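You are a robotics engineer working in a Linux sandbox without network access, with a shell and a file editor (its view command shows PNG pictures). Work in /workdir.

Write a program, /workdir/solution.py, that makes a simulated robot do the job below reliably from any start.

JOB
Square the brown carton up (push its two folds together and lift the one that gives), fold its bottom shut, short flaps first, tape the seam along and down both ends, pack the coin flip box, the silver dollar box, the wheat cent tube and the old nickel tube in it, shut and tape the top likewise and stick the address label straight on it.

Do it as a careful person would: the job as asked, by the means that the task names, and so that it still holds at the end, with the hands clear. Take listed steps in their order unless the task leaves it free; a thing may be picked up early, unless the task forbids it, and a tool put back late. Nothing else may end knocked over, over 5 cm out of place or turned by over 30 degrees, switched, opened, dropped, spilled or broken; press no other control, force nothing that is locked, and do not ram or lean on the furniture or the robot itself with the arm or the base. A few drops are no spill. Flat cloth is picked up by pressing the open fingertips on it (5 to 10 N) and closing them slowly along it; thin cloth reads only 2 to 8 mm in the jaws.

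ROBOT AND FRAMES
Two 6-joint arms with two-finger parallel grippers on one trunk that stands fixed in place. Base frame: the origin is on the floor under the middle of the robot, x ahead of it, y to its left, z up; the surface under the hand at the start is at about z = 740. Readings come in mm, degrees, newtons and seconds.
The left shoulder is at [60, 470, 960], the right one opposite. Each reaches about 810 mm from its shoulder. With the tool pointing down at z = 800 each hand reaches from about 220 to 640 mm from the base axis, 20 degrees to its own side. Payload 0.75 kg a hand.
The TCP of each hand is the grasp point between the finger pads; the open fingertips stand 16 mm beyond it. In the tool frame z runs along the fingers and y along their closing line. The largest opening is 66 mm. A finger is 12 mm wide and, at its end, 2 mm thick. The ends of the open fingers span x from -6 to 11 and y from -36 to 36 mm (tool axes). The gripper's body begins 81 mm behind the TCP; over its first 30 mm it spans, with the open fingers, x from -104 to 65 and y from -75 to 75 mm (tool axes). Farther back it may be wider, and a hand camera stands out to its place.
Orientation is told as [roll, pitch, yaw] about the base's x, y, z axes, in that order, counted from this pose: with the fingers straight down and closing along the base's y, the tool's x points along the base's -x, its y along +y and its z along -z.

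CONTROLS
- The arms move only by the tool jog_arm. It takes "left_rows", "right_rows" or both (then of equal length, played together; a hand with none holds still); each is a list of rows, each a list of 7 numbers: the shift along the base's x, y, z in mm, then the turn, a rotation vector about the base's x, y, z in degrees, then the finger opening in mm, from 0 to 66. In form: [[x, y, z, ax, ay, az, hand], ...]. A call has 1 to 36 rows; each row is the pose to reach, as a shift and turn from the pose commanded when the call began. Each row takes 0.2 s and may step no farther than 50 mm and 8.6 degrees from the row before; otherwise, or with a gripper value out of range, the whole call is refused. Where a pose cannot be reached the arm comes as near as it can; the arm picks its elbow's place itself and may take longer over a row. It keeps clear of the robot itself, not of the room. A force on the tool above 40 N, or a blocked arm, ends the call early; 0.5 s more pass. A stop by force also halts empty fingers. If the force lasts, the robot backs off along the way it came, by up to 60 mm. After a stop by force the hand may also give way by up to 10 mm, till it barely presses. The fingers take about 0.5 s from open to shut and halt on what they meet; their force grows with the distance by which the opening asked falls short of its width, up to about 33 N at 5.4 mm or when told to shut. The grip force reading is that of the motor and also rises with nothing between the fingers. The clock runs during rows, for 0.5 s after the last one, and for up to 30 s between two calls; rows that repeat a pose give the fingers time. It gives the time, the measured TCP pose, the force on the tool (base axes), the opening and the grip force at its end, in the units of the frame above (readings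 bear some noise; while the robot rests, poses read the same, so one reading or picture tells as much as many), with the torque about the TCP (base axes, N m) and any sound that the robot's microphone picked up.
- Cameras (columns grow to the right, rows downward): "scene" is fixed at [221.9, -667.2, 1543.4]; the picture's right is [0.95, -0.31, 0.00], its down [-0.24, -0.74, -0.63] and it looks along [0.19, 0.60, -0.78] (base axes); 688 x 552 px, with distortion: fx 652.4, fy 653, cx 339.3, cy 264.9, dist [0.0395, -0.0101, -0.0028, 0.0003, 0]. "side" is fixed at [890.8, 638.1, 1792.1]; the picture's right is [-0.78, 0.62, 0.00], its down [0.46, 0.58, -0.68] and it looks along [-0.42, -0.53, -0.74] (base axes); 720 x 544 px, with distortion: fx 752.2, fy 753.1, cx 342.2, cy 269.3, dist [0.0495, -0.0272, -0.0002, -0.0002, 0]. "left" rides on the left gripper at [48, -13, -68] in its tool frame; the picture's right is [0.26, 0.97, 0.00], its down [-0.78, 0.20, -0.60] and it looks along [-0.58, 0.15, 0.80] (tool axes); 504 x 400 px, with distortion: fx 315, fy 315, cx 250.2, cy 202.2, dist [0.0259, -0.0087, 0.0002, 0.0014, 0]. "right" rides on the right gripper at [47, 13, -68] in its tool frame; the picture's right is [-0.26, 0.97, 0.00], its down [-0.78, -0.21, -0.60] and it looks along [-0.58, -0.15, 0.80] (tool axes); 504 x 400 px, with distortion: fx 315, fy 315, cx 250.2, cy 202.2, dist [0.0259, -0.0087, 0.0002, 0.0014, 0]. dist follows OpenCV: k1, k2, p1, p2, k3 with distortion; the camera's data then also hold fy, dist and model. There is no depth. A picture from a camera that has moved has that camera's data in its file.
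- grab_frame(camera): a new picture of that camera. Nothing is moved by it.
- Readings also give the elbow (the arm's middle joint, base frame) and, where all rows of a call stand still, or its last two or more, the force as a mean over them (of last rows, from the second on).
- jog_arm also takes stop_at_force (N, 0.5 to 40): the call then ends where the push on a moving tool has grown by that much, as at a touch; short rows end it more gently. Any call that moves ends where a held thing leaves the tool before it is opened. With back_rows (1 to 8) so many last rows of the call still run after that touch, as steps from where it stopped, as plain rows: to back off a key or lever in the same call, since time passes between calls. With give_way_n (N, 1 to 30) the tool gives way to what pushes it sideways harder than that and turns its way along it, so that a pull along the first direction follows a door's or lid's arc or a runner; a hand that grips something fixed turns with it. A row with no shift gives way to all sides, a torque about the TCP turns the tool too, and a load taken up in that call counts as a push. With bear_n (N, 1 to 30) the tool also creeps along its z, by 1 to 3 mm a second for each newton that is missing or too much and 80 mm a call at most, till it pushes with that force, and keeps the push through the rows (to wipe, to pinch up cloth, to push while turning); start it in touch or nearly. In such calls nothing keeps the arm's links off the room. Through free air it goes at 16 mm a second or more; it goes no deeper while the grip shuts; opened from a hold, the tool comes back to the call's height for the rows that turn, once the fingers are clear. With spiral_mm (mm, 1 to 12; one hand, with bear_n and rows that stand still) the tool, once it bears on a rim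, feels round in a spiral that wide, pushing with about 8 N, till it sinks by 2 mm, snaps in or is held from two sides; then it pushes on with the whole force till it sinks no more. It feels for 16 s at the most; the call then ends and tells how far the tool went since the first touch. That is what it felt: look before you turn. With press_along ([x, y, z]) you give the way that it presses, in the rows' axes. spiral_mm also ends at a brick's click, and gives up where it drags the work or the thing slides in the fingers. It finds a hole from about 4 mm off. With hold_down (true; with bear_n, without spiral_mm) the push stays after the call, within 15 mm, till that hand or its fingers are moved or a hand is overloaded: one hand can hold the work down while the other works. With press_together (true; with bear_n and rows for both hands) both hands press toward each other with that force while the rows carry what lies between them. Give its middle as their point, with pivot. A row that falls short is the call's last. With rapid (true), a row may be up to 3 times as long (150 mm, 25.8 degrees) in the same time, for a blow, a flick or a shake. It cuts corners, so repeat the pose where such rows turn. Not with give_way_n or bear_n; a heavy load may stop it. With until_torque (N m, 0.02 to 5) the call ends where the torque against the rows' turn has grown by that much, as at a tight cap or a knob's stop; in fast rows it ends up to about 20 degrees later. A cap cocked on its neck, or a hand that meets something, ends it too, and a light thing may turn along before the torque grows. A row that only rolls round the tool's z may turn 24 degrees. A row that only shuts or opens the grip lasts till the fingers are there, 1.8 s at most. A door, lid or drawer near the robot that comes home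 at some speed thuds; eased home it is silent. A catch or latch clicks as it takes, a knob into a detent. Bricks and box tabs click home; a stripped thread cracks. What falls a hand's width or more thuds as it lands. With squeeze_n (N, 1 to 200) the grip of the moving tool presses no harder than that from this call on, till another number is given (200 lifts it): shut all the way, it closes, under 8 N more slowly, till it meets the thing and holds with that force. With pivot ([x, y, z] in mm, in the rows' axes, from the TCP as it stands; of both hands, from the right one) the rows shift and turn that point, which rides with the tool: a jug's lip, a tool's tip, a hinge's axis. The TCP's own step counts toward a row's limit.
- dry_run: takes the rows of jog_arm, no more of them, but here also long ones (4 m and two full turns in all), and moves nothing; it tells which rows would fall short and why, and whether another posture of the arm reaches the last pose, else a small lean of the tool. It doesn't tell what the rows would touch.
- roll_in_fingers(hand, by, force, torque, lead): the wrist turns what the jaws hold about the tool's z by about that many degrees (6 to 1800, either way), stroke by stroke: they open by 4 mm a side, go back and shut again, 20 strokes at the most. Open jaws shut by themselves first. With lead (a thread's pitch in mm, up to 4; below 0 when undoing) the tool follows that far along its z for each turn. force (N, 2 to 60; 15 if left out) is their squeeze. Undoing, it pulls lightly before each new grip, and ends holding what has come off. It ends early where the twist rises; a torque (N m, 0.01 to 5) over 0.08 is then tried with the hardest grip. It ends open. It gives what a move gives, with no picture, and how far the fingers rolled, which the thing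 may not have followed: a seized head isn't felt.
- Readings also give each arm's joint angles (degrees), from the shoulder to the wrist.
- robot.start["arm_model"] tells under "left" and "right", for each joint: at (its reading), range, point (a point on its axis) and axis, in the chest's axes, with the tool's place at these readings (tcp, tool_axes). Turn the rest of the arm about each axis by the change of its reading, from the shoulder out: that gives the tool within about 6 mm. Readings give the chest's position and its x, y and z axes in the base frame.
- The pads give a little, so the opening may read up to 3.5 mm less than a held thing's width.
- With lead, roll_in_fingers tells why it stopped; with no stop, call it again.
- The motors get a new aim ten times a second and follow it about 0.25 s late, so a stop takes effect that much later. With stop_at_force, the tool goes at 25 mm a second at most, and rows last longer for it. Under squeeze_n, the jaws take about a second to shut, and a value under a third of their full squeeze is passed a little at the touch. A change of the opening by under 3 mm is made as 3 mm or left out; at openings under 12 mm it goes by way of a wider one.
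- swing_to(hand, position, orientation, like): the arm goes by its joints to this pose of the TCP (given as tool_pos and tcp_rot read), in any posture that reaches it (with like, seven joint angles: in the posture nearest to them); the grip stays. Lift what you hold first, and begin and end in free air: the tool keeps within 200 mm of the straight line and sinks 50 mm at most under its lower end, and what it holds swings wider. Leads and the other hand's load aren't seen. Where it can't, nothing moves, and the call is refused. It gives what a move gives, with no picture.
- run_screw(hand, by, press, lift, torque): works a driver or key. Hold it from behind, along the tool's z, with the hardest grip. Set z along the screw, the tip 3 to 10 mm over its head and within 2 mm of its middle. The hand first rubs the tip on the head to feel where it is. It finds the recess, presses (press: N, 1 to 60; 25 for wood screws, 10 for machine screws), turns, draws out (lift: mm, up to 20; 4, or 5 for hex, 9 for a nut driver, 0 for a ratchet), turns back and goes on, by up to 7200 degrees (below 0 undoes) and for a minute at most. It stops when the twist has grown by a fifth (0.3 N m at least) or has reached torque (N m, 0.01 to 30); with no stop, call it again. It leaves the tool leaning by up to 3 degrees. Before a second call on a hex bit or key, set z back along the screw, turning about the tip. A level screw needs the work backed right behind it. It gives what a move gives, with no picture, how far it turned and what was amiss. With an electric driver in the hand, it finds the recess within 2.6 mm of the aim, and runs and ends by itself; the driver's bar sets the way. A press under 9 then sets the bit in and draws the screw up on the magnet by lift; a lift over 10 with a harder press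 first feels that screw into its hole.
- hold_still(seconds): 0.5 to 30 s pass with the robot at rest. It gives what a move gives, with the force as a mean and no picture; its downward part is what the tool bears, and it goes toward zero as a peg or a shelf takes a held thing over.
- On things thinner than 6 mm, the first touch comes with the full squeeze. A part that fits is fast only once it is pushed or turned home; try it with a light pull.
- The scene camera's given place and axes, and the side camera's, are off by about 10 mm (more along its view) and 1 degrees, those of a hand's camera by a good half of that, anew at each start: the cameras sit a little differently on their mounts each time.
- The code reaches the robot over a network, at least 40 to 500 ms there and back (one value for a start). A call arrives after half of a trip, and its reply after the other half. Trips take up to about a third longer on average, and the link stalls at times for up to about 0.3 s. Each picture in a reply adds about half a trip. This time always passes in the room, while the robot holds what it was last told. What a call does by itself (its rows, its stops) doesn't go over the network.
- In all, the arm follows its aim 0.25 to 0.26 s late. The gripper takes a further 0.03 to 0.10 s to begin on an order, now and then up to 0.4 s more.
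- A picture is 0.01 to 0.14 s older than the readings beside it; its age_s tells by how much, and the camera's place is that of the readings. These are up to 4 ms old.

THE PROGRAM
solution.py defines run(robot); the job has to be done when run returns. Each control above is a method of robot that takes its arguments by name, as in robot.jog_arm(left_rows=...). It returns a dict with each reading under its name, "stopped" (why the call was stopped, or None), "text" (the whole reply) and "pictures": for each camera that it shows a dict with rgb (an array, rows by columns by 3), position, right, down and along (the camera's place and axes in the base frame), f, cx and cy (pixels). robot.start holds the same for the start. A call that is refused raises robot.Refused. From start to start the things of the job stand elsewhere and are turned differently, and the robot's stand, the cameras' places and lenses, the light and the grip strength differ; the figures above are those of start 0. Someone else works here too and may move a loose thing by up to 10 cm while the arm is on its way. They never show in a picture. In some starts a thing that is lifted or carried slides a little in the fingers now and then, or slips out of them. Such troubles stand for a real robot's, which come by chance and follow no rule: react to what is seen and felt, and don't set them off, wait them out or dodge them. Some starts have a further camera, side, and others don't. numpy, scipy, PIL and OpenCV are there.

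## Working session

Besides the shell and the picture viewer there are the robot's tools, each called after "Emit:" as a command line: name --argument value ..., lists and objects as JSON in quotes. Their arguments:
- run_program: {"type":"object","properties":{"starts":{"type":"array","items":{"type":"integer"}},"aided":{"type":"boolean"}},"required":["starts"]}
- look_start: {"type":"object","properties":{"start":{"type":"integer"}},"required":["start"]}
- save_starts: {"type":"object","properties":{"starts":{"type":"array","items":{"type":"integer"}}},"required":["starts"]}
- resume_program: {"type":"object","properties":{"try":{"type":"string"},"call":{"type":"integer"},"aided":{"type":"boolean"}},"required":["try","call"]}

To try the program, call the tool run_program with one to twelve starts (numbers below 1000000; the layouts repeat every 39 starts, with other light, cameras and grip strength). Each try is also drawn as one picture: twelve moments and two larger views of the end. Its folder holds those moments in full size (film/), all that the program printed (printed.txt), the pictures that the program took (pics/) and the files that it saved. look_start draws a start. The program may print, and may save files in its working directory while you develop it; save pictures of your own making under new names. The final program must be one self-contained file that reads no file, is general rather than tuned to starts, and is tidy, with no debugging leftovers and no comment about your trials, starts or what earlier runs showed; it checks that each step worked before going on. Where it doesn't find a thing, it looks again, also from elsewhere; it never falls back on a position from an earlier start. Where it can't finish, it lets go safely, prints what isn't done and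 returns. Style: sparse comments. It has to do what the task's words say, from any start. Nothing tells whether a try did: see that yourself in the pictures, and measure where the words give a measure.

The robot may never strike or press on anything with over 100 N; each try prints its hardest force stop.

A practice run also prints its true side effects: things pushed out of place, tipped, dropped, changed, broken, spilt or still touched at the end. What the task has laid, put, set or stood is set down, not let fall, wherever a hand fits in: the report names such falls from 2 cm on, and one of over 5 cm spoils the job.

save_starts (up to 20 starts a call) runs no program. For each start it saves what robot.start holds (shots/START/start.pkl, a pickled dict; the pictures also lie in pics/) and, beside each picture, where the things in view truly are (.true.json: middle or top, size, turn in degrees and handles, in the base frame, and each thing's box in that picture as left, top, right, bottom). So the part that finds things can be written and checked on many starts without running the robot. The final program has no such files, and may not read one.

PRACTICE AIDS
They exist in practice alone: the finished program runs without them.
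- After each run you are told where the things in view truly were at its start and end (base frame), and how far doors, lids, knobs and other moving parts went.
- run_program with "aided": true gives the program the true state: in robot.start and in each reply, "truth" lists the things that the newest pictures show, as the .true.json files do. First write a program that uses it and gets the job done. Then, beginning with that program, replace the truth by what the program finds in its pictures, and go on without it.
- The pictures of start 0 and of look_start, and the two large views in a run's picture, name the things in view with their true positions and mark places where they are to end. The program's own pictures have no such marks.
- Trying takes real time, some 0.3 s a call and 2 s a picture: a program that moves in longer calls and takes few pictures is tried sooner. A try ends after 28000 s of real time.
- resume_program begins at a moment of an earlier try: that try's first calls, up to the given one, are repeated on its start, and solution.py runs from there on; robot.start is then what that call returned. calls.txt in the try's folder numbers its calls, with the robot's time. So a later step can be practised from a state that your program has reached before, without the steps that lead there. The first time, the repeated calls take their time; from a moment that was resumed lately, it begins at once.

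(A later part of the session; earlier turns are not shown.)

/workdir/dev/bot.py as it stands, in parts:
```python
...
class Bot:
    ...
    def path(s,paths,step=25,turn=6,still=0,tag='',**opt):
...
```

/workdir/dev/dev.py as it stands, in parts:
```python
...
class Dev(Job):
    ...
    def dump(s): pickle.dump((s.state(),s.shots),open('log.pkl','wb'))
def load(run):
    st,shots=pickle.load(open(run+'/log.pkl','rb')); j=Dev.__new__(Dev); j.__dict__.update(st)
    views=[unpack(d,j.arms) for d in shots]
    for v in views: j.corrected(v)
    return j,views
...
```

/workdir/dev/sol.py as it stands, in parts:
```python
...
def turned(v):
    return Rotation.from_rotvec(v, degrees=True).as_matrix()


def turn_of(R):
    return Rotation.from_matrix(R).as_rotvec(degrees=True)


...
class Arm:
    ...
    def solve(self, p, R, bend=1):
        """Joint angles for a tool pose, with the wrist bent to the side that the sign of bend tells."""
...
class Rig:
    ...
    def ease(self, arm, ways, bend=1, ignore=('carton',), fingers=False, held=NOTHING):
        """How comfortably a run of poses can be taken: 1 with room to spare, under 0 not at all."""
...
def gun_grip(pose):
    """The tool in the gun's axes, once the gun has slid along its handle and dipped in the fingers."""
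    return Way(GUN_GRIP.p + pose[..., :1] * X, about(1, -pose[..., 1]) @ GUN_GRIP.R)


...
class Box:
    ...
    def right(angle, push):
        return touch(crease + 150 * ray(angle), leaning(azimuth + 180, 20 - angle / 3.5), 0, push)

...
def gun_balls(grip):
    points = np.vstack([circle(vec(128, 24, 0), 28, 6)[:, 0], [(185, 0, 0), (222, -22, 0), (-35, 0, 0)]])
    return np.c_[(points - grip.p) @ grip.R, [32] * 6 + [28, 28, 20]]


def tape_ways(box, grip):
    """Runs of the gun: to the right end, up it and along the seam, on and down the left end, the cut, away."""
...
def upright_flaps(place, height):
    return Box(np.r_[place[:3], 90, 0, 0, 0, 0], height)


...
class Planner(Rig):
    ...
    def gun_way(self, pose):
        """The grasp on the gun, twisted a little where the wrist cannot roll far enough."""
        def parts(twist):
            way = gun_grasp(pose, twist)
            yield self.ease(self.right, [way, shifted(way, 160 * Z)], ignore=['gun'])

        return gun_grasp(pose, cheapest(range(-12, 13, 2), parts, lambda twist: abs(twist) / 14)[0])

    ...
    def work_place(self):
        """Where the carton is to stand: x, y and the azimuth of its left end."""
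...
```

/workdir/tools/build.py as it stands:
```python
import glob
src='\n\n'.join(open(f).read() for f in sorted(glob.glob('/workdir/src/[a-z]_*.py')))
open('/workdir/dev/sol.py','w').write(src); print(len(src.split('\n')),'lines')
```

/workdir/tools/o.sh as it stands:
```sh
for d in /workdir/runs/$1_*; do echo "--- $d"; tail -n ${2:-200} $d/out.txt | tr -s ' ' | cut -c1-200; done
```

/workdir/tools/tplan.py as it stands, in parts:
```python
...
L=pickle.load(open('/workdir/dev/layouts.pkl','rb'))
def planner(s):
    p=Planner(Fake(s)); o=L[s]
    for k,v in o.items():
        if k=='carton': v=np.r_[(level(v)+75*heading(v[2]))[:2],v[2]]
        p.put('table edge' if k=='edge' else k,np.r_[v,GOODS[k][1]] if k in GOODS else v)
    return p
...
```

```bash
cd /workdir && sh tools/o.sh 082 70 | head -150
```

```text
--- /workdir/runs/082_start2
SAVED 1 call 108 t 287.9 == 1 square_up done, real 218
#119 box [ 415. -139.1 117. 106.3 -0.8 15.2 1.2 -6.6] m22 true l0(-0,-8,0) r18(4,-5,0) n0(1,-5,0) f-3(2,-8,0)
#131 box [ 433.3 -189.5 116.4 104.7 -1.7 17.9 -0.3 -6.2] m24 true l0(-0,-6,0) r18(4,-6,0) n1(2,-4,0) f-2(2,-8,0)
#143 box [ 431.4 -189.6 116.6 104.6 -2.1 17. -1.3 -5.9] m24 true l0(1,-6,0) r18(4,-6,0) n-0(2,-5,0) f-2(2,-8,0)
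#155 box [ 432.5 -188.7 116.5 104.3 -0.9 16.8 -2.4 -5.9] m24 true l0(0,-6,0) r18(4,-6,0) n-1(2,-4,0) f-2(2,-8,0)
#167 box [ 432.8 -190. 116.6 104.6 -2.4 17.2 -1.8 -6. ] m24 true l0(-0,-7,0) r18(4,-6,0) n-1(2,-4,0) f-2(1,-8,0)
#179 box [ 431.1 -189.8 116.5 104.3 -1.9 17.5 -1.8 -6.6] m25 true l0(-0,-7,0) r18(4,-6,0) n-2(2,-5,0) f-2(2,-9,0)
#191 box [ 432.5 -188.6 116.5 104.1 -0.8 17.4 -2.9 -6. ] m25 true l0(1,-7,0) r18(5,-5,0) n-1(2,-4,0) f-2(2,-8,0)
#203 box [ 434.3 -189. 116.7 104.1 -1.2 17.6 -1.9 -5.8] m24 true l0(1,-8,0) r18(4,-6,0) n-1(2,-5,0) f-2(2,-8,0)
#215 box [ 431.6 -190.3 116.7 104. -1.6 18. -1.6 -5.4] m25 true l0(0,-7,0) r18(3,-6,0) n-1(2,-5,0) f-2(2,-8,0)
#227 box [ 432.3 -189.4 116.7 104.1 -0.6 17.3 -2.4 -5.5] m25 true l0(-0,-7,0) r18(4,-5,0) n-1(2,-4,0) f-2(2,-8,0)
#239 box [ 431.9 -188.3 116.7 103.9 -2.3 17. -2.3 -5.9] m24 true l0(0,-7,0) r18(3,-6,0) n-1(2,-5,0) f-2(1,-8,0)
#251 box [ 433.2 -188.6 116.7 103.6 -2.1 17.7 -2.3 -5.7] m25 true l0(-0,-7,0) r18(4,-6,0) n-1(2,-4,0) f-2(1,-8,0)
 TROUBLE shut_short_flaps the short flaps do not stay down
#261 box [ 433.2 -188.6 117.1 103.3 -1. 17. -2.3 -5.3] m25 true l0(-0,-8,0) r18(4,-5,0) n-1(2,-4,0) f-2(2,-8,0)
#275 box [ 434.2 -186.9 116.5 103.4 -1.9 17.6 -2.4 -5.3] m25 true l0(0,-6,0) r18(4,-5,0) n-1(2,-4,0) f-2(2,-8,0)
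#287 box [ 431.9 -188.5 116.5 103.1 -2.4 18.3 -1.3 -5.2] m25 true l0(-0,-7,0) r18(3,-6,0) n-1(1,-5,0) f-2(2,-8,0)
#299 box [ 431.9 -187.7 116.3 103.2 -1.8 16.9 -2.3 -5. ] m25 true l0(1,-7,0) r18(5,-6,0) n-1(3,-5,0) f-2(3,-8,0)
#311 box [ 432. -187.2 116.5 102.7 -1.4 17.5 -2. -5.1] m25 true l0(0,-7,0) r18(4,-6,0) n-1(2,-4,0) f-2(3,-8,0)
#323 box [ 431.9 -186.2 116.4 102.5 -1.1 17.3 -2.3 -5.4] m25 true l0(1,-6,0) r18(4,-6,0) n-2(2,-4,0) f-2(3,-8,0)
#335 box [ 432.7 -188.4 116.3 103.1 -1.5 17.3 -2.5 -4.4] m25 true l0(0,-7,0) r18(4,-5,0) n-1(2,-4,0) f-2(3,-8,0)
#347 box [ 433. -187. 116.6 102.7 -0.9 17.2 -2. -4.3] m25 true l0(0,-7,0) r18(4,-5,0) n-1(2,-4,0) f-2(3,-8,0)
#359 box [ 430.8 -188.3 116.8 102.5 -1. 16. -1.5 -5.4] m25 true l0(0,-7,0) r18(5,-6,0) n-1(2,-5,0) f-2(3,-8,0)
#371 box [ 431.5 -187.4 116.6 102.8 -1.5 17. -1.6 -5.2] m25 true l0(1,-7,0) r18(4,-6,0) n-1(2,-5,0) f-2(2,-8,0)
#383 box [ 431.9 -188.9 116.6 102.9 -2.2 17.9 -1.7 -6. ] m25 true l0(-0,-7,0) r18(3,-6,0) n-1(2,-5,0) f-2(2,-8,0)
#395 box [ 431.7 -186.7 116.5 102.9 -1.6 17.8 -1.5 -5.4] m25 true l0(0,-8,0) r18(4,-6,0) n-1(2,-5,0) f-2(2,-9,0)
#407 box [ 431.6 -187.8 116.6 103.2 -2.1 17.6 -2. -6.3] m25 true l0(-0,-8,0) r18(4,-6,0) n-2(2,-5,0) f-2(2,-9,0)
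 TROUBLE shut_short_flaps the short flaps do not stay down
#417 box [ 432.9 -187.4 116.5 102.5 -0.9 16.9 -2.8 -3.9] m25 true l0(-0,-6,0) r18(4,-5,0) n-2(1,-4,0) f-2(2,-7,0)
#429 box [ 431.3 -187.6 116.4 102.4 -1.3 17.6 -2.8 -5.2] m25 true l0(1,-6,0) r18(4,-6,0) n-1(2,-4,0) f-2(2,-8,0)
#441 box [ 432. -186.2 116.6 102.5 -2. 17.2 -2. -4.1] m25 true l0(0,-7,0) r18(4,-5,0) n-1(2,-4,0) f-2(3,-8,0)
#453 box [ 431.2 -187.1 116.6 102.7 -2.1 16.5 -2. -5.6] m25 true l0(0,-7,0) r18(4,-7,0) n-2(2,-5,0) f-2(2,-8,0)
#465 box [ 431.9 -187. 116.7 102.4 -0.6 17.5 -2.4 -3.9] m25 true l0(0,-6,0) r18(5,-5,0) n-1(3,-4,0) f-2(3,-8,0)
#477 box [ 431.9 -186.2 116.5 102.3 -1. 16.7 -2.8 -4.7] m25 true l0(1,-6,0) r18(4,-6,0) n-1(3,-4,0) f-2(3,-8,0)
#489 box [ 432. -186.9 116.6 102.3 -2. 17. -1.9 -5.1] m25 true l0(1,-7,0) r18(4,-6,0) n-1(2,-4,0) f-1(2,-8,0)
#501 box [ 430.7 -186.3 116.7 102.2 -0.8 17.2 -2.5 -4.6] m25 true l0(1,-7,0) r18(4,-5,0) n-2(2,-4,0) f-1(4,-8,0)
#513 box [ 432.6 -187.8 116.7 102.7 -2.1 17. -1.8 -4.6] m25 true l0(-0,-7,0) r18(4,-5,0) n-1(2,-4,0) f-1(1,-8,0)
#525 box [ 431.2 -186.2 116.7 101.9 -0.7 17.4 -2.5 -4.9] m25 true l0(1,-6,0) r18(5,-6,0) n-1(2,-5,0) f-1(3,-8,0)
#537 box [ 429.9 -187.9 116.6 102.1 -1.7 16.9 -1.5 -5.4] m25 true l0(1,-7,0) r18(4,-7,0) n-1(3,-5,0) f-1(2,-9,0)
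#550 box [ 434. -186.5 116.1 102.3 -1.2 16.8 -2.5 -4.8] m25 true l0(1,-6,0) r18(4,-5,0) n-2(3,-4,0) f-1(2,-8,0)
#562 box [ 431.9 -187.1 117. 102. -1.3 17. -2.6 -4.3] m25 true l0(-0,-7,0) r18(4,-5,0) n-1(2,-4,0) f-1(3,-7,0)
 TROUBLE shut_short_flaps the short flaps do not stay down
#572 box [ 431.8 -186.6 116.8 102.2 -0.4 16.6 -2.9 -4.4] m25 true l0(0,-6,0) r18(4,-5,0) n-1(3,-4,0) f-1(3,-7,0)
#585 box [ 434.8 -186. 116.8 101.9 -0.8 17.8 -2.4 -5.1] m24 true l0(1,-7,0) r18(5,-6,0) n-1(2,-4,0) f-1(3,-8,0)
#597 box [ 431.4 -187.5 116.5 102.3 -1.2 16.4 -2.5 -5.3] m25 true l0(-0,-6,0) r18(4,-6,0) n-1(2,-5,0) f-1(2,-8,0)
#609 box [ 431.5 -186.1 116.4 101.8 -0.2 17.6 -2.6 -4.4] m25 true l0(1,-6,0) r18(5,-6,0) n-1(2,-5,0) f-1(3,-7,0)
#621 box [ 432.8 -187.7 116.8 102.5 -0.8 17.2 -2.6 -4.2] m24 true l0(0,-6,0) r18(4,-6,0) n-1(2,-4,0) f-1(2,-7,0)
#635 box [ 433.7 -187.9 116.9 102.4 -1.1 17.1 -1.8 -4.4] m24 true l0(0,-7,0) r18(4,-6,0) n-1(3,-4,0) f-1(2,-9,0)
#648 box [ 432.3 -188.6 116. 102.3 -1.7 17.5 -1.9 -5.5] m25 true l0(0,-7,0) r18(4,-6,0) n-2(3,-5,0) f-1(2,-9,0)
#661 box [ 432.6 -187.3 116.4 102.4 -0.9 17. -2.6 -4.8] m25 true l0(1,-6,0) r18(4,-6,0) n-2(3,-4,0) f-1(2,-7,0)
#673 box [ 430.7 -186.2 116.7 102.1 -0.4 16.9 -2.3 -4.5] m25 true l0(1,-6,0) r18(4,-5,0) n-1(3,-4,0) f-1(3,-8,0)
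#686 box [ 432.4 -186.6 116.6 101.9 -1. 16.5 -2.7 -4.2] m25 true l0(1,-6,0) r18(4,-6,0) n-1(2,-5,0) f-1(2,-8,0)
#699 box [ 433.2 -185.2 116.3 102. -1.8 17.6 -2.4 -4.2] m25 true l0(0,-6,0) r18(4,-6,0) n-1(2,-4,0) f-1(2,-8,0)
#711 box [ 431.2 -186. 116.5 101.7 -1. 16.5 -2.7 -4.7] m25 true l0(1,-6,0) r18(5,-6,0) n-1(2,-4,0) f-1(3,-8,0)
#724 box [ 433.8 -186.7 116.4 101.6 -1.3 17.6 -2.1 -4.9] m25 true l0(1,-6,0) r18(4,-6,0) n-1(1,-5,0) f-1(3,-8,0)
 TROUBLE shut_short_flaps the short flaps do not stay down
Traceback (most recent call last):
 File "/workdir/dev/dev.py", line 74, in go
 t0=time.time(); step(); s.save(str(i)); say(f'== {i} {step.__name__} done, real {time.time()-t0:.0f}')
 ~~~~^^
 File "/workdir/dev/sol.py", line 2005, in close
 self.attempt(self.shut_short_flaps, tries=4, then=self.look_again)
 ~~~~~~~~~~~~^^^^^^^^^^^^^^^^^^^^^^^^^^^^^^^^^^^^^^^^^^^^^^^^^^^^^^
 File "/workdir/dev/sol.py", line 1707, in attempt
 return step(*arguments)
 File "/workdir/dev/sol.py", line 1893, in shut_short_flaps
 raise Failed('the short flaps do not stay down')
sol.Failed: the short flaps do not stay down

doubts [] times {'swing_to': [4.0, 5.0, 5.0, 0.0], 'jog_arm': [470.0, 1144.0, 1372.0, 705.0], 'grab_frame': [250.0, 223.0, 0.0, 0.0]}
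--- /workdir/runs/082_start4
#56 carton [ 467.2 -176.3 -85.4] m19 err [-8.3 -0.6 -0.4] 
#56 gun [ 334.3 -539.2 -5.1] m43 err [-8.7 0.8 -0.1] 
#56 feeder [569.8 170.9 -18.9] m47 err [-6.2 -1.1 0.1] 
#56 board [341.5 160.3 80.1] m42 err [-5.5 -0.7 0.1] 
#56 old nickel tube [346.9 182. 169.7 747.1 85. 28. 28. ] m36 err [-5.1 -0. -0.3 -0.9] 
#56 wheat cent tube [356.9 240.8 169.9 745.9 85. 28. 28. ] m27 err [-5.1 -0.2 -0.1 -2.1] 
#56 coin flip box [374.1 91.7 79.2 747.5 70. 54. 40. ] m42 err [-5.9 -0.3 -0.8 -0.5] 
#56 silver dollar box [282.9 107.8 79.5 746.5 54. 54. 26. ] m36 err [-7.1 -0.2 -0.5 -1.5] 
SAVED 0 call 56 t 116.3 == 0 survey done, real 173
#61 carton [ 465.6 -176.7 -85.8] m20 err [-9.9 -1. -0.8] 
#68 carton [ 438.6 -219.6 -85.6] m18 err [-7.7 -0.8 0.4] 
#76 carton [ 436.7 -217.9 -85.5] m16 err [-9.6 1. 0.5] 
 opened [ 7.7 -87.3 123. ] [-0.5 0.6 1.6]
#90 sleeve [ 432.3 -149.4 -81.5 82.1] true m25 ([440.0, -151.0, 742.0], -81.0, 0) 83.2 96.8 83.2
#108 box [ 430.1 -162.9 113.9 95.3 -1.3 -2.4 0.4 -2.7] m24 true l0(3,-5,0) r1(6,-13,0) n0(6,-7,0) f0(3,-10,0)
SAVED 1 call 108 t 278.5 == 1 square_up done, real 195
#122 box [ 434.3 -151. 111. 91.4 -1.4 59.6 0.2 -5.6] m25 true l0(2,-7,0) r62(6,-12,0) n0(5,-7,0) f-2(4,-12,0)
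#134 box [ 429.6 -160.6 115.1 92.1 -2.5 60. 0.2 -5.1] m24 true l0(3,-5,0) r62(6,-13,0) n0(5,-7,0) f-1(4,-11,0)
#145 box [ 428.4 -159.5 113.7 90.9 63.5 59.6 -2.2 -4.9] m30 true l63(3,-5,0) r62(6,-12,0) n-1(4,-7,0) f-1(4,-11,0)
#155 box [ 431.3 -167.5 113.7 91. 62.6 93.1 -2.2 -5. ] m32 true l63(2,-5,0) r98(5,-12,0) n-1(5,-7,0) f-1(3,-10,0)
#159 STOP stopped in row 7 (right hand): the held thing left the tool; the commanded pose is now the measured one
 TROUBLE shut_short_flaps stopped in row 7 (right hand): the held thing left the tool; the commanded pose is now the measured one
#172 box [ 423.2 -148.8 113.6 91. 90. 87.1 -1.1 -4.9] m30 true l92(2,-7,0) r90(6,-10,0) n-1(3,-6,0) f-1(4,-10,0)
#182 box [ 427.2 -156.8 113.6 91.2 83.2 96.1 -2.2 -4.2] m32 true l85(2,-4,0) r100(6,-11,0) n-1(4,-6,0) f-1(4,-10,0)
#186 STOP stopped in row 6 (right hand): the held thing left the tool; the commanded pose is now the measured one
 TROUBLE shut_short_flaps stopped in row 6 (right hand): the held thing left the tool; the commanded pose is now the measured one
#199 box [ 416.8 -131.4 112.8 91.8 91.5 89.7 -1.3 -5. ] m29 true l94(2,-5,0) r94(6,-10,0) n-1(4,-6,0) f-1(4,-10,0)
#210 box [ 421.3 -140.6 113.2 91.3 85.5 90.3 -1.3 -4.9] m31 true l86(2,-6,0) r94(6,-10,0) n-1(4,-6,0) f-1(4,-10,0)
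#221 box [ 417.3 -130. 112.8 91.2 92.3 89.8 -1.3 -4.4] m29 true l94(1,-6,0) r93(5,-10,0) n-1(3,-6,0) f-1(4,-10,0)
#245 box [ 416.7 -130.3 114.1 92.1 85.5 23.7 87.7 84.3] m23 true l91(0,-10,0) r93(4,-11,0) n90(2,-9,0) f90(2,-12,0)
#250 gun [ 332.4 -540.3 -5. ] m42 err [-10.6 -0.3 0. ] 
 gun in hand [17.7 29.8] 7.796078
 TROUBLE present_gun the tape gun sits askew in the fingers
#272 gun [ 349.6 -543.4 -1.5] m42 err [-10.4 -0.4 0.5] 
#277 gun [ 349.6 -543.5 -1.5] m42 err [-10.4 -0.5 0.5] 
 gun in hand [25.4 41.3] 14.747082
 TROUBLE present_gun the tape gun sits askew in the fingers
#301 gun [ 357.9 -545.2 -1.4] m42 err [-10.1 -0.2 0.6] 
#306 gun [ 358.4 -544.8 -1.9] m42 err [-9.6 0.2 0.1] 
#318 gun [ 331.7 -542.4 -1.8] m43 err [-9.3 -0.4 0.2] 
#323 gun [ 331.7 -542.4 -1.7] m42 err [-9.3 -0.4 0.3] 
 gun in hand [-5.4 32.4] 29.722008
 TROUBLE present_gun the tape gun sits askew in the fingers
#346 gun [ 326.9 -542.1 -1.5] m43 err [-9.1 -0.1 0.5] 
#351 gun [ 327.1 -542.1 -1.6] m43 err [-8.9 -0.1 0.4] 
 gun in hand [-6.2 38.2] 29.681103
 TROUBLE present_gun the tape gun sits askew in the fingers
#374 gun [ 326.9 -542. -1.6] m43 err [-10.1 -0. 0.4] 
#379 gun [ 327.5 -541.8 -1.9] m42 err [-9.5 0.2 0.1] 
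 gun in hand [22.5 40. ] 21.21875
 TROUBLE present_gun the tape gun sits askew in the fingers
#402 gun [ 354.8 -544.3 -1.5] m42 err [-10.2 -0.3 0.5] 
#407 gun [ 354.9 -544.6 -1.5] m42 err [-10.1 -0.6 0.5] 
 gun in hand [22.2 40.9] 10.023346
 TROUBLE present_gun the tape gun sits askew in the fingers
ev.py", line 74, in go
 t0=time.time(); step(); s.save(str(i)); say(f'== {i} {step.__name__} done, real {time.time()-t0:.0f}')
 ~~~~^^
 File "/workdir/dev/sol.py", line 2009, in close
 shares = self.tape_shares() if self.tape(not held) or held else (0, 0, 0)
 ~~~~~~~~~^^^^^^^^^^
 File "/workdir/dev/sol.py", line 1991, in tape
 grip = self.attempt(self.present_gun, tries=6, arms=[right])
 File "/workdir/dev/sol.py", line 1707, in attempt
 return step(*arguments)
 File "/workdir/dev/sol.py", line 1985, in present_gun
 raise Failed('the tape gun sits askew in the fingers')
sol.Failed: the tape gun sits askew in the fingers

doubts [] times {'swing_to': [27.0, 46.0, 32.0, 0.0], 'jog_arm': [253.0, 822.0, 821.0, 491.0], 'grab_frame': [137.0, 122.0, 0.0, 0.0]}
```

```bash
cd /workdir && cat tools/tplan.py; cat tools/fake.py; cat tools/fakeall.sh; head -c 1500 runs/082_start4/calls.txt; ls shots | tr '\n' ' '
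```

```text
import sys; sys.path.insert(0,'/workdir/dev')
import os; os.chdir('/tmp')
from dev import *
L=pickle.load(open('/workdir/dev/layouts.pkl','rb'))
def planner(s):
    p=Planner(Fake(s)); o=L[s]
    for k,v in o.items():
        if k=='carton': v=np.r_[(level(v)+75*heading(v[2]))[:2],v[2]]
        p.put('table edge' if k=='edge' else k,np.r_[v,GOODS[k][1]] if k in GOODS else v)
    return p
if __name__=='__main__':
  for s in map(int,sys.argv[1:]) if sys.argv[1:] else range(39):
    p=planner(s); t=time.time(); w,e=p.work_place(); t1=time.time()-t; to,e2=p.squaring_place(p.places['carton'],w); t2=time.time()-t-t1
    hi,lo=upright_flaps(w,UPSIDE_DOWN),upright_flaps(w,UPRIGHT); f=lambda g:''.join(str(int(np.clip(x*10,0,9))) if x>=0 else '-' for x in g)
    print(s,w,f(p.closing_eases(hi)),f(p.flipping_eases(hi)),f(p.closing_eases(lo)),p.peeling(),p.labelling(lo,p.peeling())[0],'| slide',(to-p.places['carton'])[:2],'yaw',to[2],'%.2f'%e2,np.array(p.squaring(to)[0])-(to[2],0),'%.2f'%p.squaring(to)[1],'%d %.2f'%p.standing_up(np.r_[(level(to)-75*heading(to[2]))[:2],to[2],88],w),'t %.0f %.0f'%(t1,t2),flush=True)
"""runs the job's logic without the simulator: the arms go where they are told, and things are where they should be"""
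import sys,inspect,traceback; sys.path.insert(0,'/workdir/dev')
import os; os.chdir('/tmp')
from dev import *
import sol
L=pickle.load(open('/workdir/dev/layouts.pkl','rb'))
class F(Job):
    def __init__(s,n,seed=0):
        super().__init__(Fake(n)); s.n=n; s.rows={}; s.pics=0; s.calls=0; s.rng=np.random.default_rng(seed+n); s.log=[]; s.tight={}
    def where(s):
        return [f.function for f in inspect.stack(0) if f.filename.endswith('sol.py')]
    def call(s,control,**k):
        s.calls+=1; w=s.where()
        key='look' if 'view_from' in w else 'park' if 'park' in w else 'travel' if 'travel' in w else 'work'
        s.rows[key]=s.rows.get(key,0)+len(k.get('left_rows') or k.get('right_rows') or ())*.2+.7
        if 'rows' in ''.join(k): s.heard+='rip '*4
        return dict(stopped=None,text='')
    def check(s,reply,arms): pass
    def play(s,steps,rest=0,**k):
        w=s.where()
        for a,run in steps.items():
            q=np.array([r[0] for r in run])
            ig=('table',) if 'travel' in w else ('table','carton','board','gun','feeder')+tuple(GOODS)*('take_good' in w or 'set_down' in w)
            if 'carton' in s.things or 1:
                r=s.room(a,q,a.width,ig,alone=True).min(); o=s.apart(a,q).min() if len(steps)==1 else 99
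                name=next((f for f in w if f not in('play','move','move_both','travel','approach','grip','lift','settle')),'park')
                if r<-3:
                    name+='>'+min((k for k in s.things if k not in ig),key=lambda k:s.room(a,q,a.width,[x for x in s.things if x!=k],alone=True).min())[:7]
                if r<-3: s.tight[name+'.'+a.name[0]+'T'*('travel' in w)]=min(round(r),s.tight.get(name+'.'+a.name[0]+'T'*('travel' in w),0))
                if o<0: s.tight[name+'.arms']=min(round(o),s.tight.get(name+'.arms',0))
        super().play(steps,rest,**k)
        for a in steps: a.read=a.goal-a.offset; a.opening=a.width
    def swing(s,a,q): super().swing(a,q); a.read=a.goal
    def grip(s,a,width,**k):
        super().grip(a,width,**k); f=inspect.stack(0)[1]
        if width==0: a.opening={'pinch':2.4,'take_gun':22}.get(f.function) or f.frame.f_locals['pose'][5]-1
        return a.opening
    def picture(s,name): s.pics+=1
    def survey(s):
        for k,v in L[s.n].items():
            if k=='carton': v=np.r_[(level(v)+75*heading(v[2]))[:2],v[2]]
            s.put('table edge' if k=='edge' else k,np.r_[v,GOODS[k][1]] if k in GOODS else v)
        for a in s.arms: a.read=a.goal=PARKED[a.name]; a.rest_here()
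    def recognise(s,name,views,reach=None):
        if name=='carton' and 'locate' in s.where(): s.put(name,s.squaring_place(s.places[name],s.place)[0])
        s.put(name,s.places[name]); return True
    def see_gun(s): s.pics+=2; return Found(vec(0,4),1,20)
    def seen_inside(s,name): s.pics+=1; return True
    def label_on_feeder(s): s.pics+=3; return False
    def see_label(s): s.see_box(s.box,taped=True); return vec(0,-24,0)
    def tape_shares(s): s.see_box(shut(s.box),taped=True); return 1,1,1
def fit_box(views,e,reach,taped):
    w=J.where(); pose=e.pose.copy()
    if 'stand_up' in w or 'flip' in w: pose[:3]+=J.rng.normal(size=3)*(5,5,3)
    return Found(pose,1,25)
sol.fit_box=fit_box
sol.search=lambda views,shape,grid,*a,**k: Found(np.r_[J.sleeve[:3],88],1,25)
for n in map(int,sys.argv[1:]) if sys.argv[1:] else range(39):
    J=F(n); sol.say=lambda *a: J.log.append(' '.join(map(str,a))+' @'+'/'.join(f'{f.name}:{f.lineno}' for f in traceback.extract_tb(sys.exc_info()[2])[1:3] or traceback.extract_tb(sys.exc_info()[2]))) if 'TROUBLE' in a[0] else 0; t=time.time(); end='ok'
    try:
        for w,step in J.steps(): step()
    except Failed as e: end=f'FAILED {w}: {e}'
    except Exception: end=traceback.format_exc()
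    print(n,end,round(sum(J.rows.values())),J.place,J.twist,J.tight,*dict.fromkeys(J.log),flush=True)
cd /workdir; python3 tools/build.py >/dev/null; export OMP_NUM_THREADS=1
python3 tools/fake.py $(seq 0 2 38) > /tmp/f0.txt 2>&1 & python3 tools/fake.py $(seq 1 2 38) > /tmp/f1.txt 2>&1; wait; cat /tmp/f0.txt /tmp/f1.txt | sort -n | tr -d "'" | cut -c1-330
1 0.9 s swing_to
2 1.9 s swing_to
3 5.8 s jog_arm
4 11.1 s jog_arm
5 11.3 s grab_frame
6 11.7 s grab_frame
7 12.0 s grab_frame
8 12.3 s grab_frame
9 16.4 s jog_arm
10 16.6 s grab_frame
11 19.8 s jog_arm
12 20.1 s grab_frame
13 22.5 s jog_arm
14 22.8 s grab_frame
15 28.0 s jog_arm
16 28.2 s grab_frame
17 31.5 s jog_arm
18 31.7 s grab_frame
19 37.1 s jog_arm
20 37.3 s grab_frame
21 40.4 s jog_arm
22 40.6 s grab_frame
23 45.4 s jog_arm
24 45.6 s grab_frame
25 47.7 s jog_arm
26 47.9 s grab_frame
27 48.2 s grab_frame
28 48.5 s grab_frame
29 54.2 s jog_arm
30 59.0 s jog_arm
31 59.2 s grab_frame
32 61.2 s jog_arm
33 61.4 s grab_frame
34 65.8 s jog_arm
35 66.0 s grab_frame
36 69.1 s jog_arm
37 69.3 s grab_frame
38 74.7 s jog_arm
39 76.3 s swing_to
40 79.7 s jog_arm
41 79.9 s grab_frame
42 83.9 s jog_arm
43 84.1 s grab_frame
44 88.8 s jog_arm
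45 90.3 s swing_to
46 97.8 s jog_arm
47 98.0 s grab_frame
48 104.3 s jog_arm
49 104.5 s grab_frame
50 107.7 s jog_arm
51 107.9 s grab_frame
52 112.4 s jog_arm
53 112.8 s grab_frame
54 113.1 s grab_frame
55 113.4 s grab_frame
56 116.3 s jog_arm
57 149.9 s jog_arm
58 151.1 s jog_arm
59 151.2 s grab_frame
60 151.6 s grab_frame
61 152.0 s grab_frame
62 159.4 s jog_arm
63 162.0 s jog_arm
64 162.2 s grab_frame
65 165.4 s jog_arm
66 165.6 s grab_frame
67 165.9 s grab_frame
68 166.3 s grab_frame
69 177.4 s jog_arm
70 178.9 s jog_arm
71 183.6 s jog_arm
72 185.1 s jog_arm
73 185.3 s grab_frame
74 185.6 s grab_frame
75 186.0 s grab_frame
76 186.3 s grab_fra0 1 10 11 12 13 14 15 16 17 18 19 2 20 21 22 23 24 25 26 27 28 29 3 30 31 32 33 34 35 36 37 38 4 5 6 7 8 9 
```

```bash
cd /workdir && cat > /tmp/gd.py <<'E'
import sys; sys.path.insert(0,'/workdir/tools')
from tplan import *
print('gun poses',np.array([L[s]['gun'] for s in range(39)]).round().tolist())
if not os.path.exists('/tmp/wp.pkl'): pickle.dump({s:planner(s).work_place()[0] for s in range(39)},open('/tmp/wp.pkl','wb'))
W=pickle.load(open('/tmp/wp.pkl','rb'))
print(sorted(set(map(tuple,np.array(list(W.values())).tolist()))))
p=planner(0)
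for place in sorted(set(map(tuple,np.array(list(W.values())).tolist())))[::3]:
  for h in (UPSIDE_DOWN,UPRIGHT):
    box=upright_flaps(vec(*place),h); o=[]
    for d in (0,10,20,30,40,50):
        g=gun_grip(vec(0,d)); ways=sum(tape_ways(box,g),[]); 
        o.append('%d:'%d+'/'.join('%.1f'%p.ease(p.right,ways,b,('carton','gun','leaflet','board','feeder')+tuple(GOODS),held=gun_balls(g)) for b in (-1,1)))
    print(place,h,*o)
box=upright_flaps(vec(428,-156,117),UPSIDE_DOWN)
for d in (0,40):
  for w in sum(tape_ways(box,gun_grip(vec(0,d))),[])[::2]: print(d,w.p,p.right.solve(w.p,w.R,-1))
E
time python3 /tmp/gd.py
```

```text
gun poses [[369.0, -622.0, 17.0], [465.0, -639.0, 16.0], [345.0, -588.0, 17.0], [370.0, -638.0, 29.0], [336.0, -545.0, -5.0], [407.0, -476.0, -8.0], [391.0, -466.0, 1.0], [326.0, -648.0, 12.0], [368.0, -476.0, 4.0], [377.0, -519.0, 10.0], [344.0, -474.0, -9.0], [484.0, -588.0, 80.0], [507.0, -677.0, 8.0], [389.0, -566.0, 8.0], [318.0, -541.0, 14.0], [361.0, -460.0, 3.0], [446.0, -616.0, 12.0], [319.0, -634.0, 13.0], [405.0, -456.0, 33.0], [360.0, -602.0, 20.0], [359.0, -458.0, 21.0], [438.0, -504.0, -8.0], [347.0, -481.0, 18.0], [385.0, -632.0, 11.0], [342.0, -593.0, -3.0], [281.0, -572.0, 7.0], [427.0, -684.0, 33.0], [427.0, -435.0, 18.0], [333.0, -608.0, -9.0], [353.0, -641.0, 5.0], [385.0, -569.0, 35.0], [390.0, -568.0, 7.0], [370.0, -647.0, 7.0], [368.0, -562.0, 20.0], [395.0, -467.0, 10.0], [379.0, -459.0, 20.0], [436.0, -541.0, 12.0], [350.0, -537.0, 7.0], [394.0, -407.0, 26.0]]
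[(368.0, -171.0, 117.0), (428.0, -171.0, 117.0), (428.0, -156.0, 112.0), (428.0, -156.0, 117.0), (443.0, -156.0, 117.0)]
(368.0, -171.0, 117.0) 912.0 0:1.0/-0.2 10:-1.0/-0.2 20:-0.1/-0.2 30:-0.1/0.8 40:-0.1/1.0 50:-1.0/-1.0
(368.0, -171.0, 117.0) 838.0 0:0.8/-1.0 10:-1.0/-1.0 20:-1.0/-0.1 30:-1.0/-1.0 40:-1.0/1.0 50:-1.0/0.4
(428.0, -156.0, 117.0) 912.0 0:1.0/-1.0 10:-1.0/-1.0 20:-0.1/-0.1 30:-1.0/0.9 40:-1.0/0.4 50:-1.0/-1.0
(428.0, -156.0, 117.0) 838.0 0:1.0/-1.0 10:-1.0/-0.0 20:-1.0/-1.0 30:-1.0/-1.0 40:-1.0/0.9 50:-1.0/-1.0
0 [ 563.8 -422.5 1098.4] [ -7.6   2.6 119.3 -52.5 -45.6  77.3]
0 [ 544.7 -385.  1004.4] [ -1.1  12.1 129.8 -34.1 -57.1  55.2]
0 [ 544.7 -385.  1004.4] [ -1.1  12.1 129.8 -34.1 -57.1  55.2]
0 [ 544.7 -385.  1043.4] [ -1.1   6.  128.1 -37.5 -50.7  60.9]
0 [ 539.7 -375.3 1074. ] [  0.7   1.  127.  -38.7 -45.1  61.5]
0 [ 524.5 -345.4 1077.8] [  6.7  -1.7 129.5 -31.1 -42.2  49.1]
0 [ 499.1 -295.6 1083.1] [ 17.8  -4.8 131.9 -15.1 -38.1  34. ]
0 [ 422.1 -144.5 1104.6] [ 51.9  -3.2 125.   41.4 -39.6 -29.2]
0 [ 364.5  -31.3 1107.9] [ 70.1   8.7 109.1  63.5 -49.7 -72.4]
0 [ 329.    38.2 1087.2] [ 77.7  20.   96.6  69.9 -55.5 -95.1]
0 [ 312.    71.8 1032.8] [  80.7   29.9   91.7   68.9  -59.7 -108.6]
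0 [ 312.    71.8 1032.8] [  80.7   29.9   91.7   68.9  -59.7 -108.6]
0 [ 333.9   28.6 1036.7] [ 76.8  23.5 102.   63.8 -58.3 -83.9]
0 [ 309.2   77.1 1034.1] [ 81.1  30.5  90.3  69.7 -59.8 -93.6]
0 [ 355.3  -13.2 1186.7] [ 72.3   6.1  96.5  77.8 -46.6 -82.6]
40 [ 563.8 -422.5 1098.4] [ -12.3   10.4   87.4 -121.5  -64.7  139.1]
40 [ 544.7 -385.  1004.4] [  -7.5   11.   105.4 -111.1  -52.2  122. ]
40 [ 544.7 -385.  1004.4] [  -7.5   11.   105.4 -111.1  -52.2  122. ]
40 [ 544.7 -385.  1043.4] [  -7.5    8.2  101.2 -115.8  -55.   129.9]
40 [ 539.7 -375.3 1074. ] [  -5.4    4.7   99.  -121.   -54.6  135.9]
40 [ 524.5 -345.4 1077.8] [   1.1    0.   102.6 -127.4  -46.9  138.9]
40 [ 499.1 -295.6 1083.1] [  10.8   -4.4  106.2 -135.1  -39.1  148.5]
40 [ 422.1 -144.5 1104.6] [  46.8   -4.    99.9  159.7  -36.7 -146.8]
40 [ 364.5  -31.3 1107.9] [  70.1   14.7   76.4  131.1  -65.1 -134.3]
40 [ 329.    38.2 1087.2] [  79.3   34.3   52.9  121.2  -82.5 -143.3]
40 [ 312.    71.8 1032.8] [  83.3   51.1   38.4  111.1  -91.2 -152.8]
40 [ 312.    71.8 1032.8] [  83.3   51.1   38.4  111.1  -91.2 -152.8]
40 [ 333.9   28.6 1036.7] [  78.4   32.4   65.6  119.9  -75.8 -133.6]
40 [ 309.2   77.1 1034.1] [  82.2   45.6   43.3  119.7  -84.9 -141.7]
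40 [ 355.3  -13.2 1186.7] [  69.9   17.1   56.6  140.9  -73.3 -141.6]
real	5m11.739s
user	5m11.424s
sys	0m0.152s
```

```bash
cd /workdir && cat > /tmp/gd2.py <<'E'
import sys; sys.path.insert(0,'/workdir/tools')
from tplan import *
p=planner(0); r=p.right
def dense(ways):
    o=[]
    for a,b in zip(ways,ways[1:]):
        for k in np.arange(6)/6: o.append(Way(a.p+k*(b.p-a.p),turned(k*turn_of(b.R@a.R.T))@a.R))
    return o+ways[-1:]
for place in ((368,-171,117),(428,-156,117),(428,-186,117),(443,-156,112),(428,-171,125)):
  for h in (UPSIDE_DOWN,UPRIGHT):
    box=upright_flaps(vec(*place),h); o=[]
    for d in (28,32,36,40,44,48,52):
        ways=dense(sum(tape_ways(box,gun_grip(vec(0,d))),[])); Q=[r.solve(w.p,w.R,1) for w in ways]
        if any(q is None for q in Q): o.append('%d:none'%d); continue
        Q=np.array(Q); o.append('%d: j3 %d@%d j5 %d@%d |'%(d,Q[:,2].min(),Q[:,2].argmin()//6,Q[:,4].min(),Q[:,4].argmin()//6))
    print(place,h,*o)
box=upright_flaps(vec(428,-156,117),UPSIDE_DOWN)
for i,w in enumerate(sum(tape_ways(box,gun_grip(vec(0,36))),[])): print(i,w.p,r.solve(w.p,w.R,1))
for s in range(0,39,2):
    p=planner(s); w=p.gun_way(p.places['gun']); print(s,p.right.solve(w.p,w.R))
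E
time python3 /tmp/gd2.py
```

```text
(368, -171, 117) 912.0 28: j3 65@19 j5 10@13 | 32: j3 60@19 j5 16@13 | 36: j3 53@19 j5 22@13 | 40: j3 45@19 j5 28@13 | 44: j3 36@19 j5 34@13 | 48: j3 19@19 j5 40@13 | 52:none
(368, -171, 117) 838.0 28: j3 70@19 j5 5@13 | 32: j3 65@19 j5 1@13 | 36: j3 60@19 j5 7@13 | 40: j3 54@19 j5 14@13 | 44: j3 47@19 j5 20@13 | 48: j3 38@19 j5 26@13 | 52: j3 25@19 j5 32@13 |
(428, -156, 117) 912.0 28: j3 58@19 j5 10@13 | 32: j3 51@19 j5 16@13 | 36: j3 43@19 j5 23@13 | 40: j3 31@19 j5 29@13 | 44:none 48:none 52:none
(428, -156, 117) 838.0 28: j3 63@19 j5 4@13 | 32: j3 57@19 j5 2@13 | 36: j3 51@19 j5 9@13 | 40: j3 43@19 j5 15@13 | 44: j3 32@19 j5 21@13 | 48:none 52:none
(428, -186, 117) 912.0 28: j3 70@19 j5 11@13 | 32: j3 65@19 j5 17@13 | 36: j3 59@19 j5 24@13 | 40: j3 52@19 j5 30@13 | 44: j3 44@19 j5 36@13 | 48: j3 33@19 j5 42@13 | 52:none
(428, -186, 117) 838.0 28: j3 75@19 j5 3@13 | 32: j3 70@19 j5 3@13 | 36: j3 65@19 j5 9@13 | 40: j3 59@19 j5 16@13 | 44: j3 53@19 j5 22@13 | 48: j3 45@19 j5 28@13 | 52: j3 36@19 j5 34@13 |
(443, -156, 112) 912.0 28: j3 40@19 j5 8@13 | 32: j3 28@19 j5 15@13 | 36:none 40:none 44:none 48:none 52:none
(443, -156, 112) 838.0 28: j3 48@19 j5 5@13 | 32: j3 39@19 j5 1@13 | 36: j3 27@19 j5 7@13 | 40:none 44:none 48:none 52:none
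(428, -171, 125) 912.0 28: j3 81@27 j5 13@13 | 32: j3 77@27 j5 20@13 | 36: j3 72@19 j5 26@13 | 40: j3 66@19 j5 32@13 | 44: j3 61@19 j5 38@13 | 48: j3 54@19 j5 44@13 | 52: j3 47@19 j5 50@13 |
(428, -171, 125) 838.0 28: j3 86@19 j5 0@13 | 32: j3 82@19 j5 5@13 | 36: j3 77@19 j5 12@13 | 40: j3 72@19 j5 18@13 | 44: j3 67@19 j5 24@13 | 48: j3 62@19 j5 31@13 | 52: j3 56@19 j5 37@13 |
0 [ 563.8 -422.5 1098.4] [-12.4   8.6  91.5  62.6  60.7 -44.7]
1 [ 557.  -409.1 1004.4] [-10.7  12.7 104.9  73.5  52.6 -63.3]
2 [ 544.7 -385.  1004.4] [ -7.5  10.  108.7  75.3  49.5 -63.8]
3 [ 544.7 -385.  1004.4] [ -7.5  10.  108.7  75.3  49.5 -63.8]
4 [ 544.7 -385.  1004.4] [ -7.5  10.  108.7  75.3  49.5 -63.8]
5 [ 544.7 -385.  1028.4] [ -7.5   8.  106.4  71.8  50.7 -58.4]
6 [ 544.7 -385.  1043.4] [ -7.5   6.9 104.8  69.8  51.6 -55.1]
7 [ 544.7 -385.  1055.4] [ -7.5   6.1 103.4  68.2  52.4 -52.5]
8 [ 539.7 -375.3 1074. ] [ -5.4   3.3 102.7  64.1  50.7 -48.8]
9 [ 524.5 -345.4 1087.8] [  1.1  -1.8 104.8  56.6  43.7 -44.1]
10 [ 524.5 -345.4 1077.8] [  1.1  -1.3 106.2  58.3  42.6 -46.4]
11 [ 524.5 -345.4 1077.8] [  1.1  -1.3 106.2  58.3  42.6 -46.4]
12 [ 499.1 -295.6 1083.1] [ 11.1  -5.7 109.7  50.6  34.1 -36.9]
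13 [ 460.3 -219.4 1086.4] [ 27.2  -8.2 111.4  29.3  23.8 -10.6]
14 [ 422.1 -144.5 1104.6] [ 47.5  -5.2 103.4 -26.6  31.7  39.3]
15 [ 375.3  -52.5 1110. ] [ 67.    8.6  86.  -50.6  55.6  50.9]
16 [ 364.5  -31.3 1107.9] [ 70.5  13.   80.8 -53.5  61.   49.9]
17 [ 352.9   -8.5 1106.4] [ 73.7  18.2  74.4 -55.8  66.6  47.6]
18 [ 329.    38.2 1087.2] [ 79.6  31.4  59.5 -61.9  77.8  40.5]
19 [ 308.3   78.9 1035.8] [ 83.9  48.9  43.  -70.9  87.4  29.8]
20 [ 312.    71.8 1032.8] [ 83.5  46.8  47.7 -71.   86.2  32. ]
21 [ 312.    71.8 1032.8] [ 83.5  46.8  47.7 -71.   86.2  32. ]
22 [ 312.    71.8 1032.8] [ 83.5  46.8  47.7 -71.   86.2  32. ]
23 [ 312.    71.8 1000.8] [ 83.5  47.9  51.6 -71.4  84.6  36.9]
24 [ 333.9   28.6 1036.7] [ 78.7  30.4  70.7 -64.   71.9  50.3]
25 [ 329.3   37.7 1039.5] [ 79.2  31.4  68.1 -62.7  72.2  50.3]
26 [ 309.2   77.1 1034.1] [ 82.5  42.2  51.1 -63.4  80.1  42.7]
27 [ 313.3   69.2 1095.6] [ 81.   36.4  47.6 -57.3  79.4  40.9]
28 [ 355.3  -13.2 1186.7] [ 70.5  14.5  62.5 -42.9  68.1  42.1]
29 [ 496.6 -290.7 1162.4] [ 12.7  -7.8  96.4  34.7  43.9 -18.8]
0 [-20.8  27.4 112.5   0.   40.1 142.5]
2 [-17.1  23.4 120.4   0.   36.1 146.2]
4 [-13.5  21.9 123.5   0.   34.6 169.4]
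6 [   0.7   27.4  112.6   -0.    40.  -167.9]
8 [ -0.4  24.5 118.3   0.   37.2 167.9]
10 [  -2.1   21.8  123.7   -0.    34.5 -169.1]
12 [-21.8  50.6  66.2   0.   63.2 149.8]
14 [-10.7  19.4 128.6   0.   32.1 155.6]
16 [-17.2  37.2  93.1   0.   49.7 150.6]
18 [  6.2  28.3 110.8   0.   40.9 153.1]
20 [  5.1  23.2 120.9   0.   35.9 163.7]
22 [  1.   21.9 123.5   0.   34.6 162.8]
24 [-20.7  24.3 118.8   0.   37.  162.8]
26 [-24.3  36.1  95.2   0.   48.7 122.5]
28 [-24.2  24.1 119.2   0.   36.7 164.3]
30 [-10.5  26.2 114.9   0.   38.9 134.3]
32 [-25.2  29.4 108.6   0.   42.  147.6]
34 [  1.8  27.8 111.8   0.   40.4 167.8]
36 [ -8.   33.6 100.2   0.   46.2 160.5]
38 [ 12.8  28.2 110.9   0.   40.8 166.8]
real	0m1.885s
user	0m1.872s
sys	0m0.081s
```

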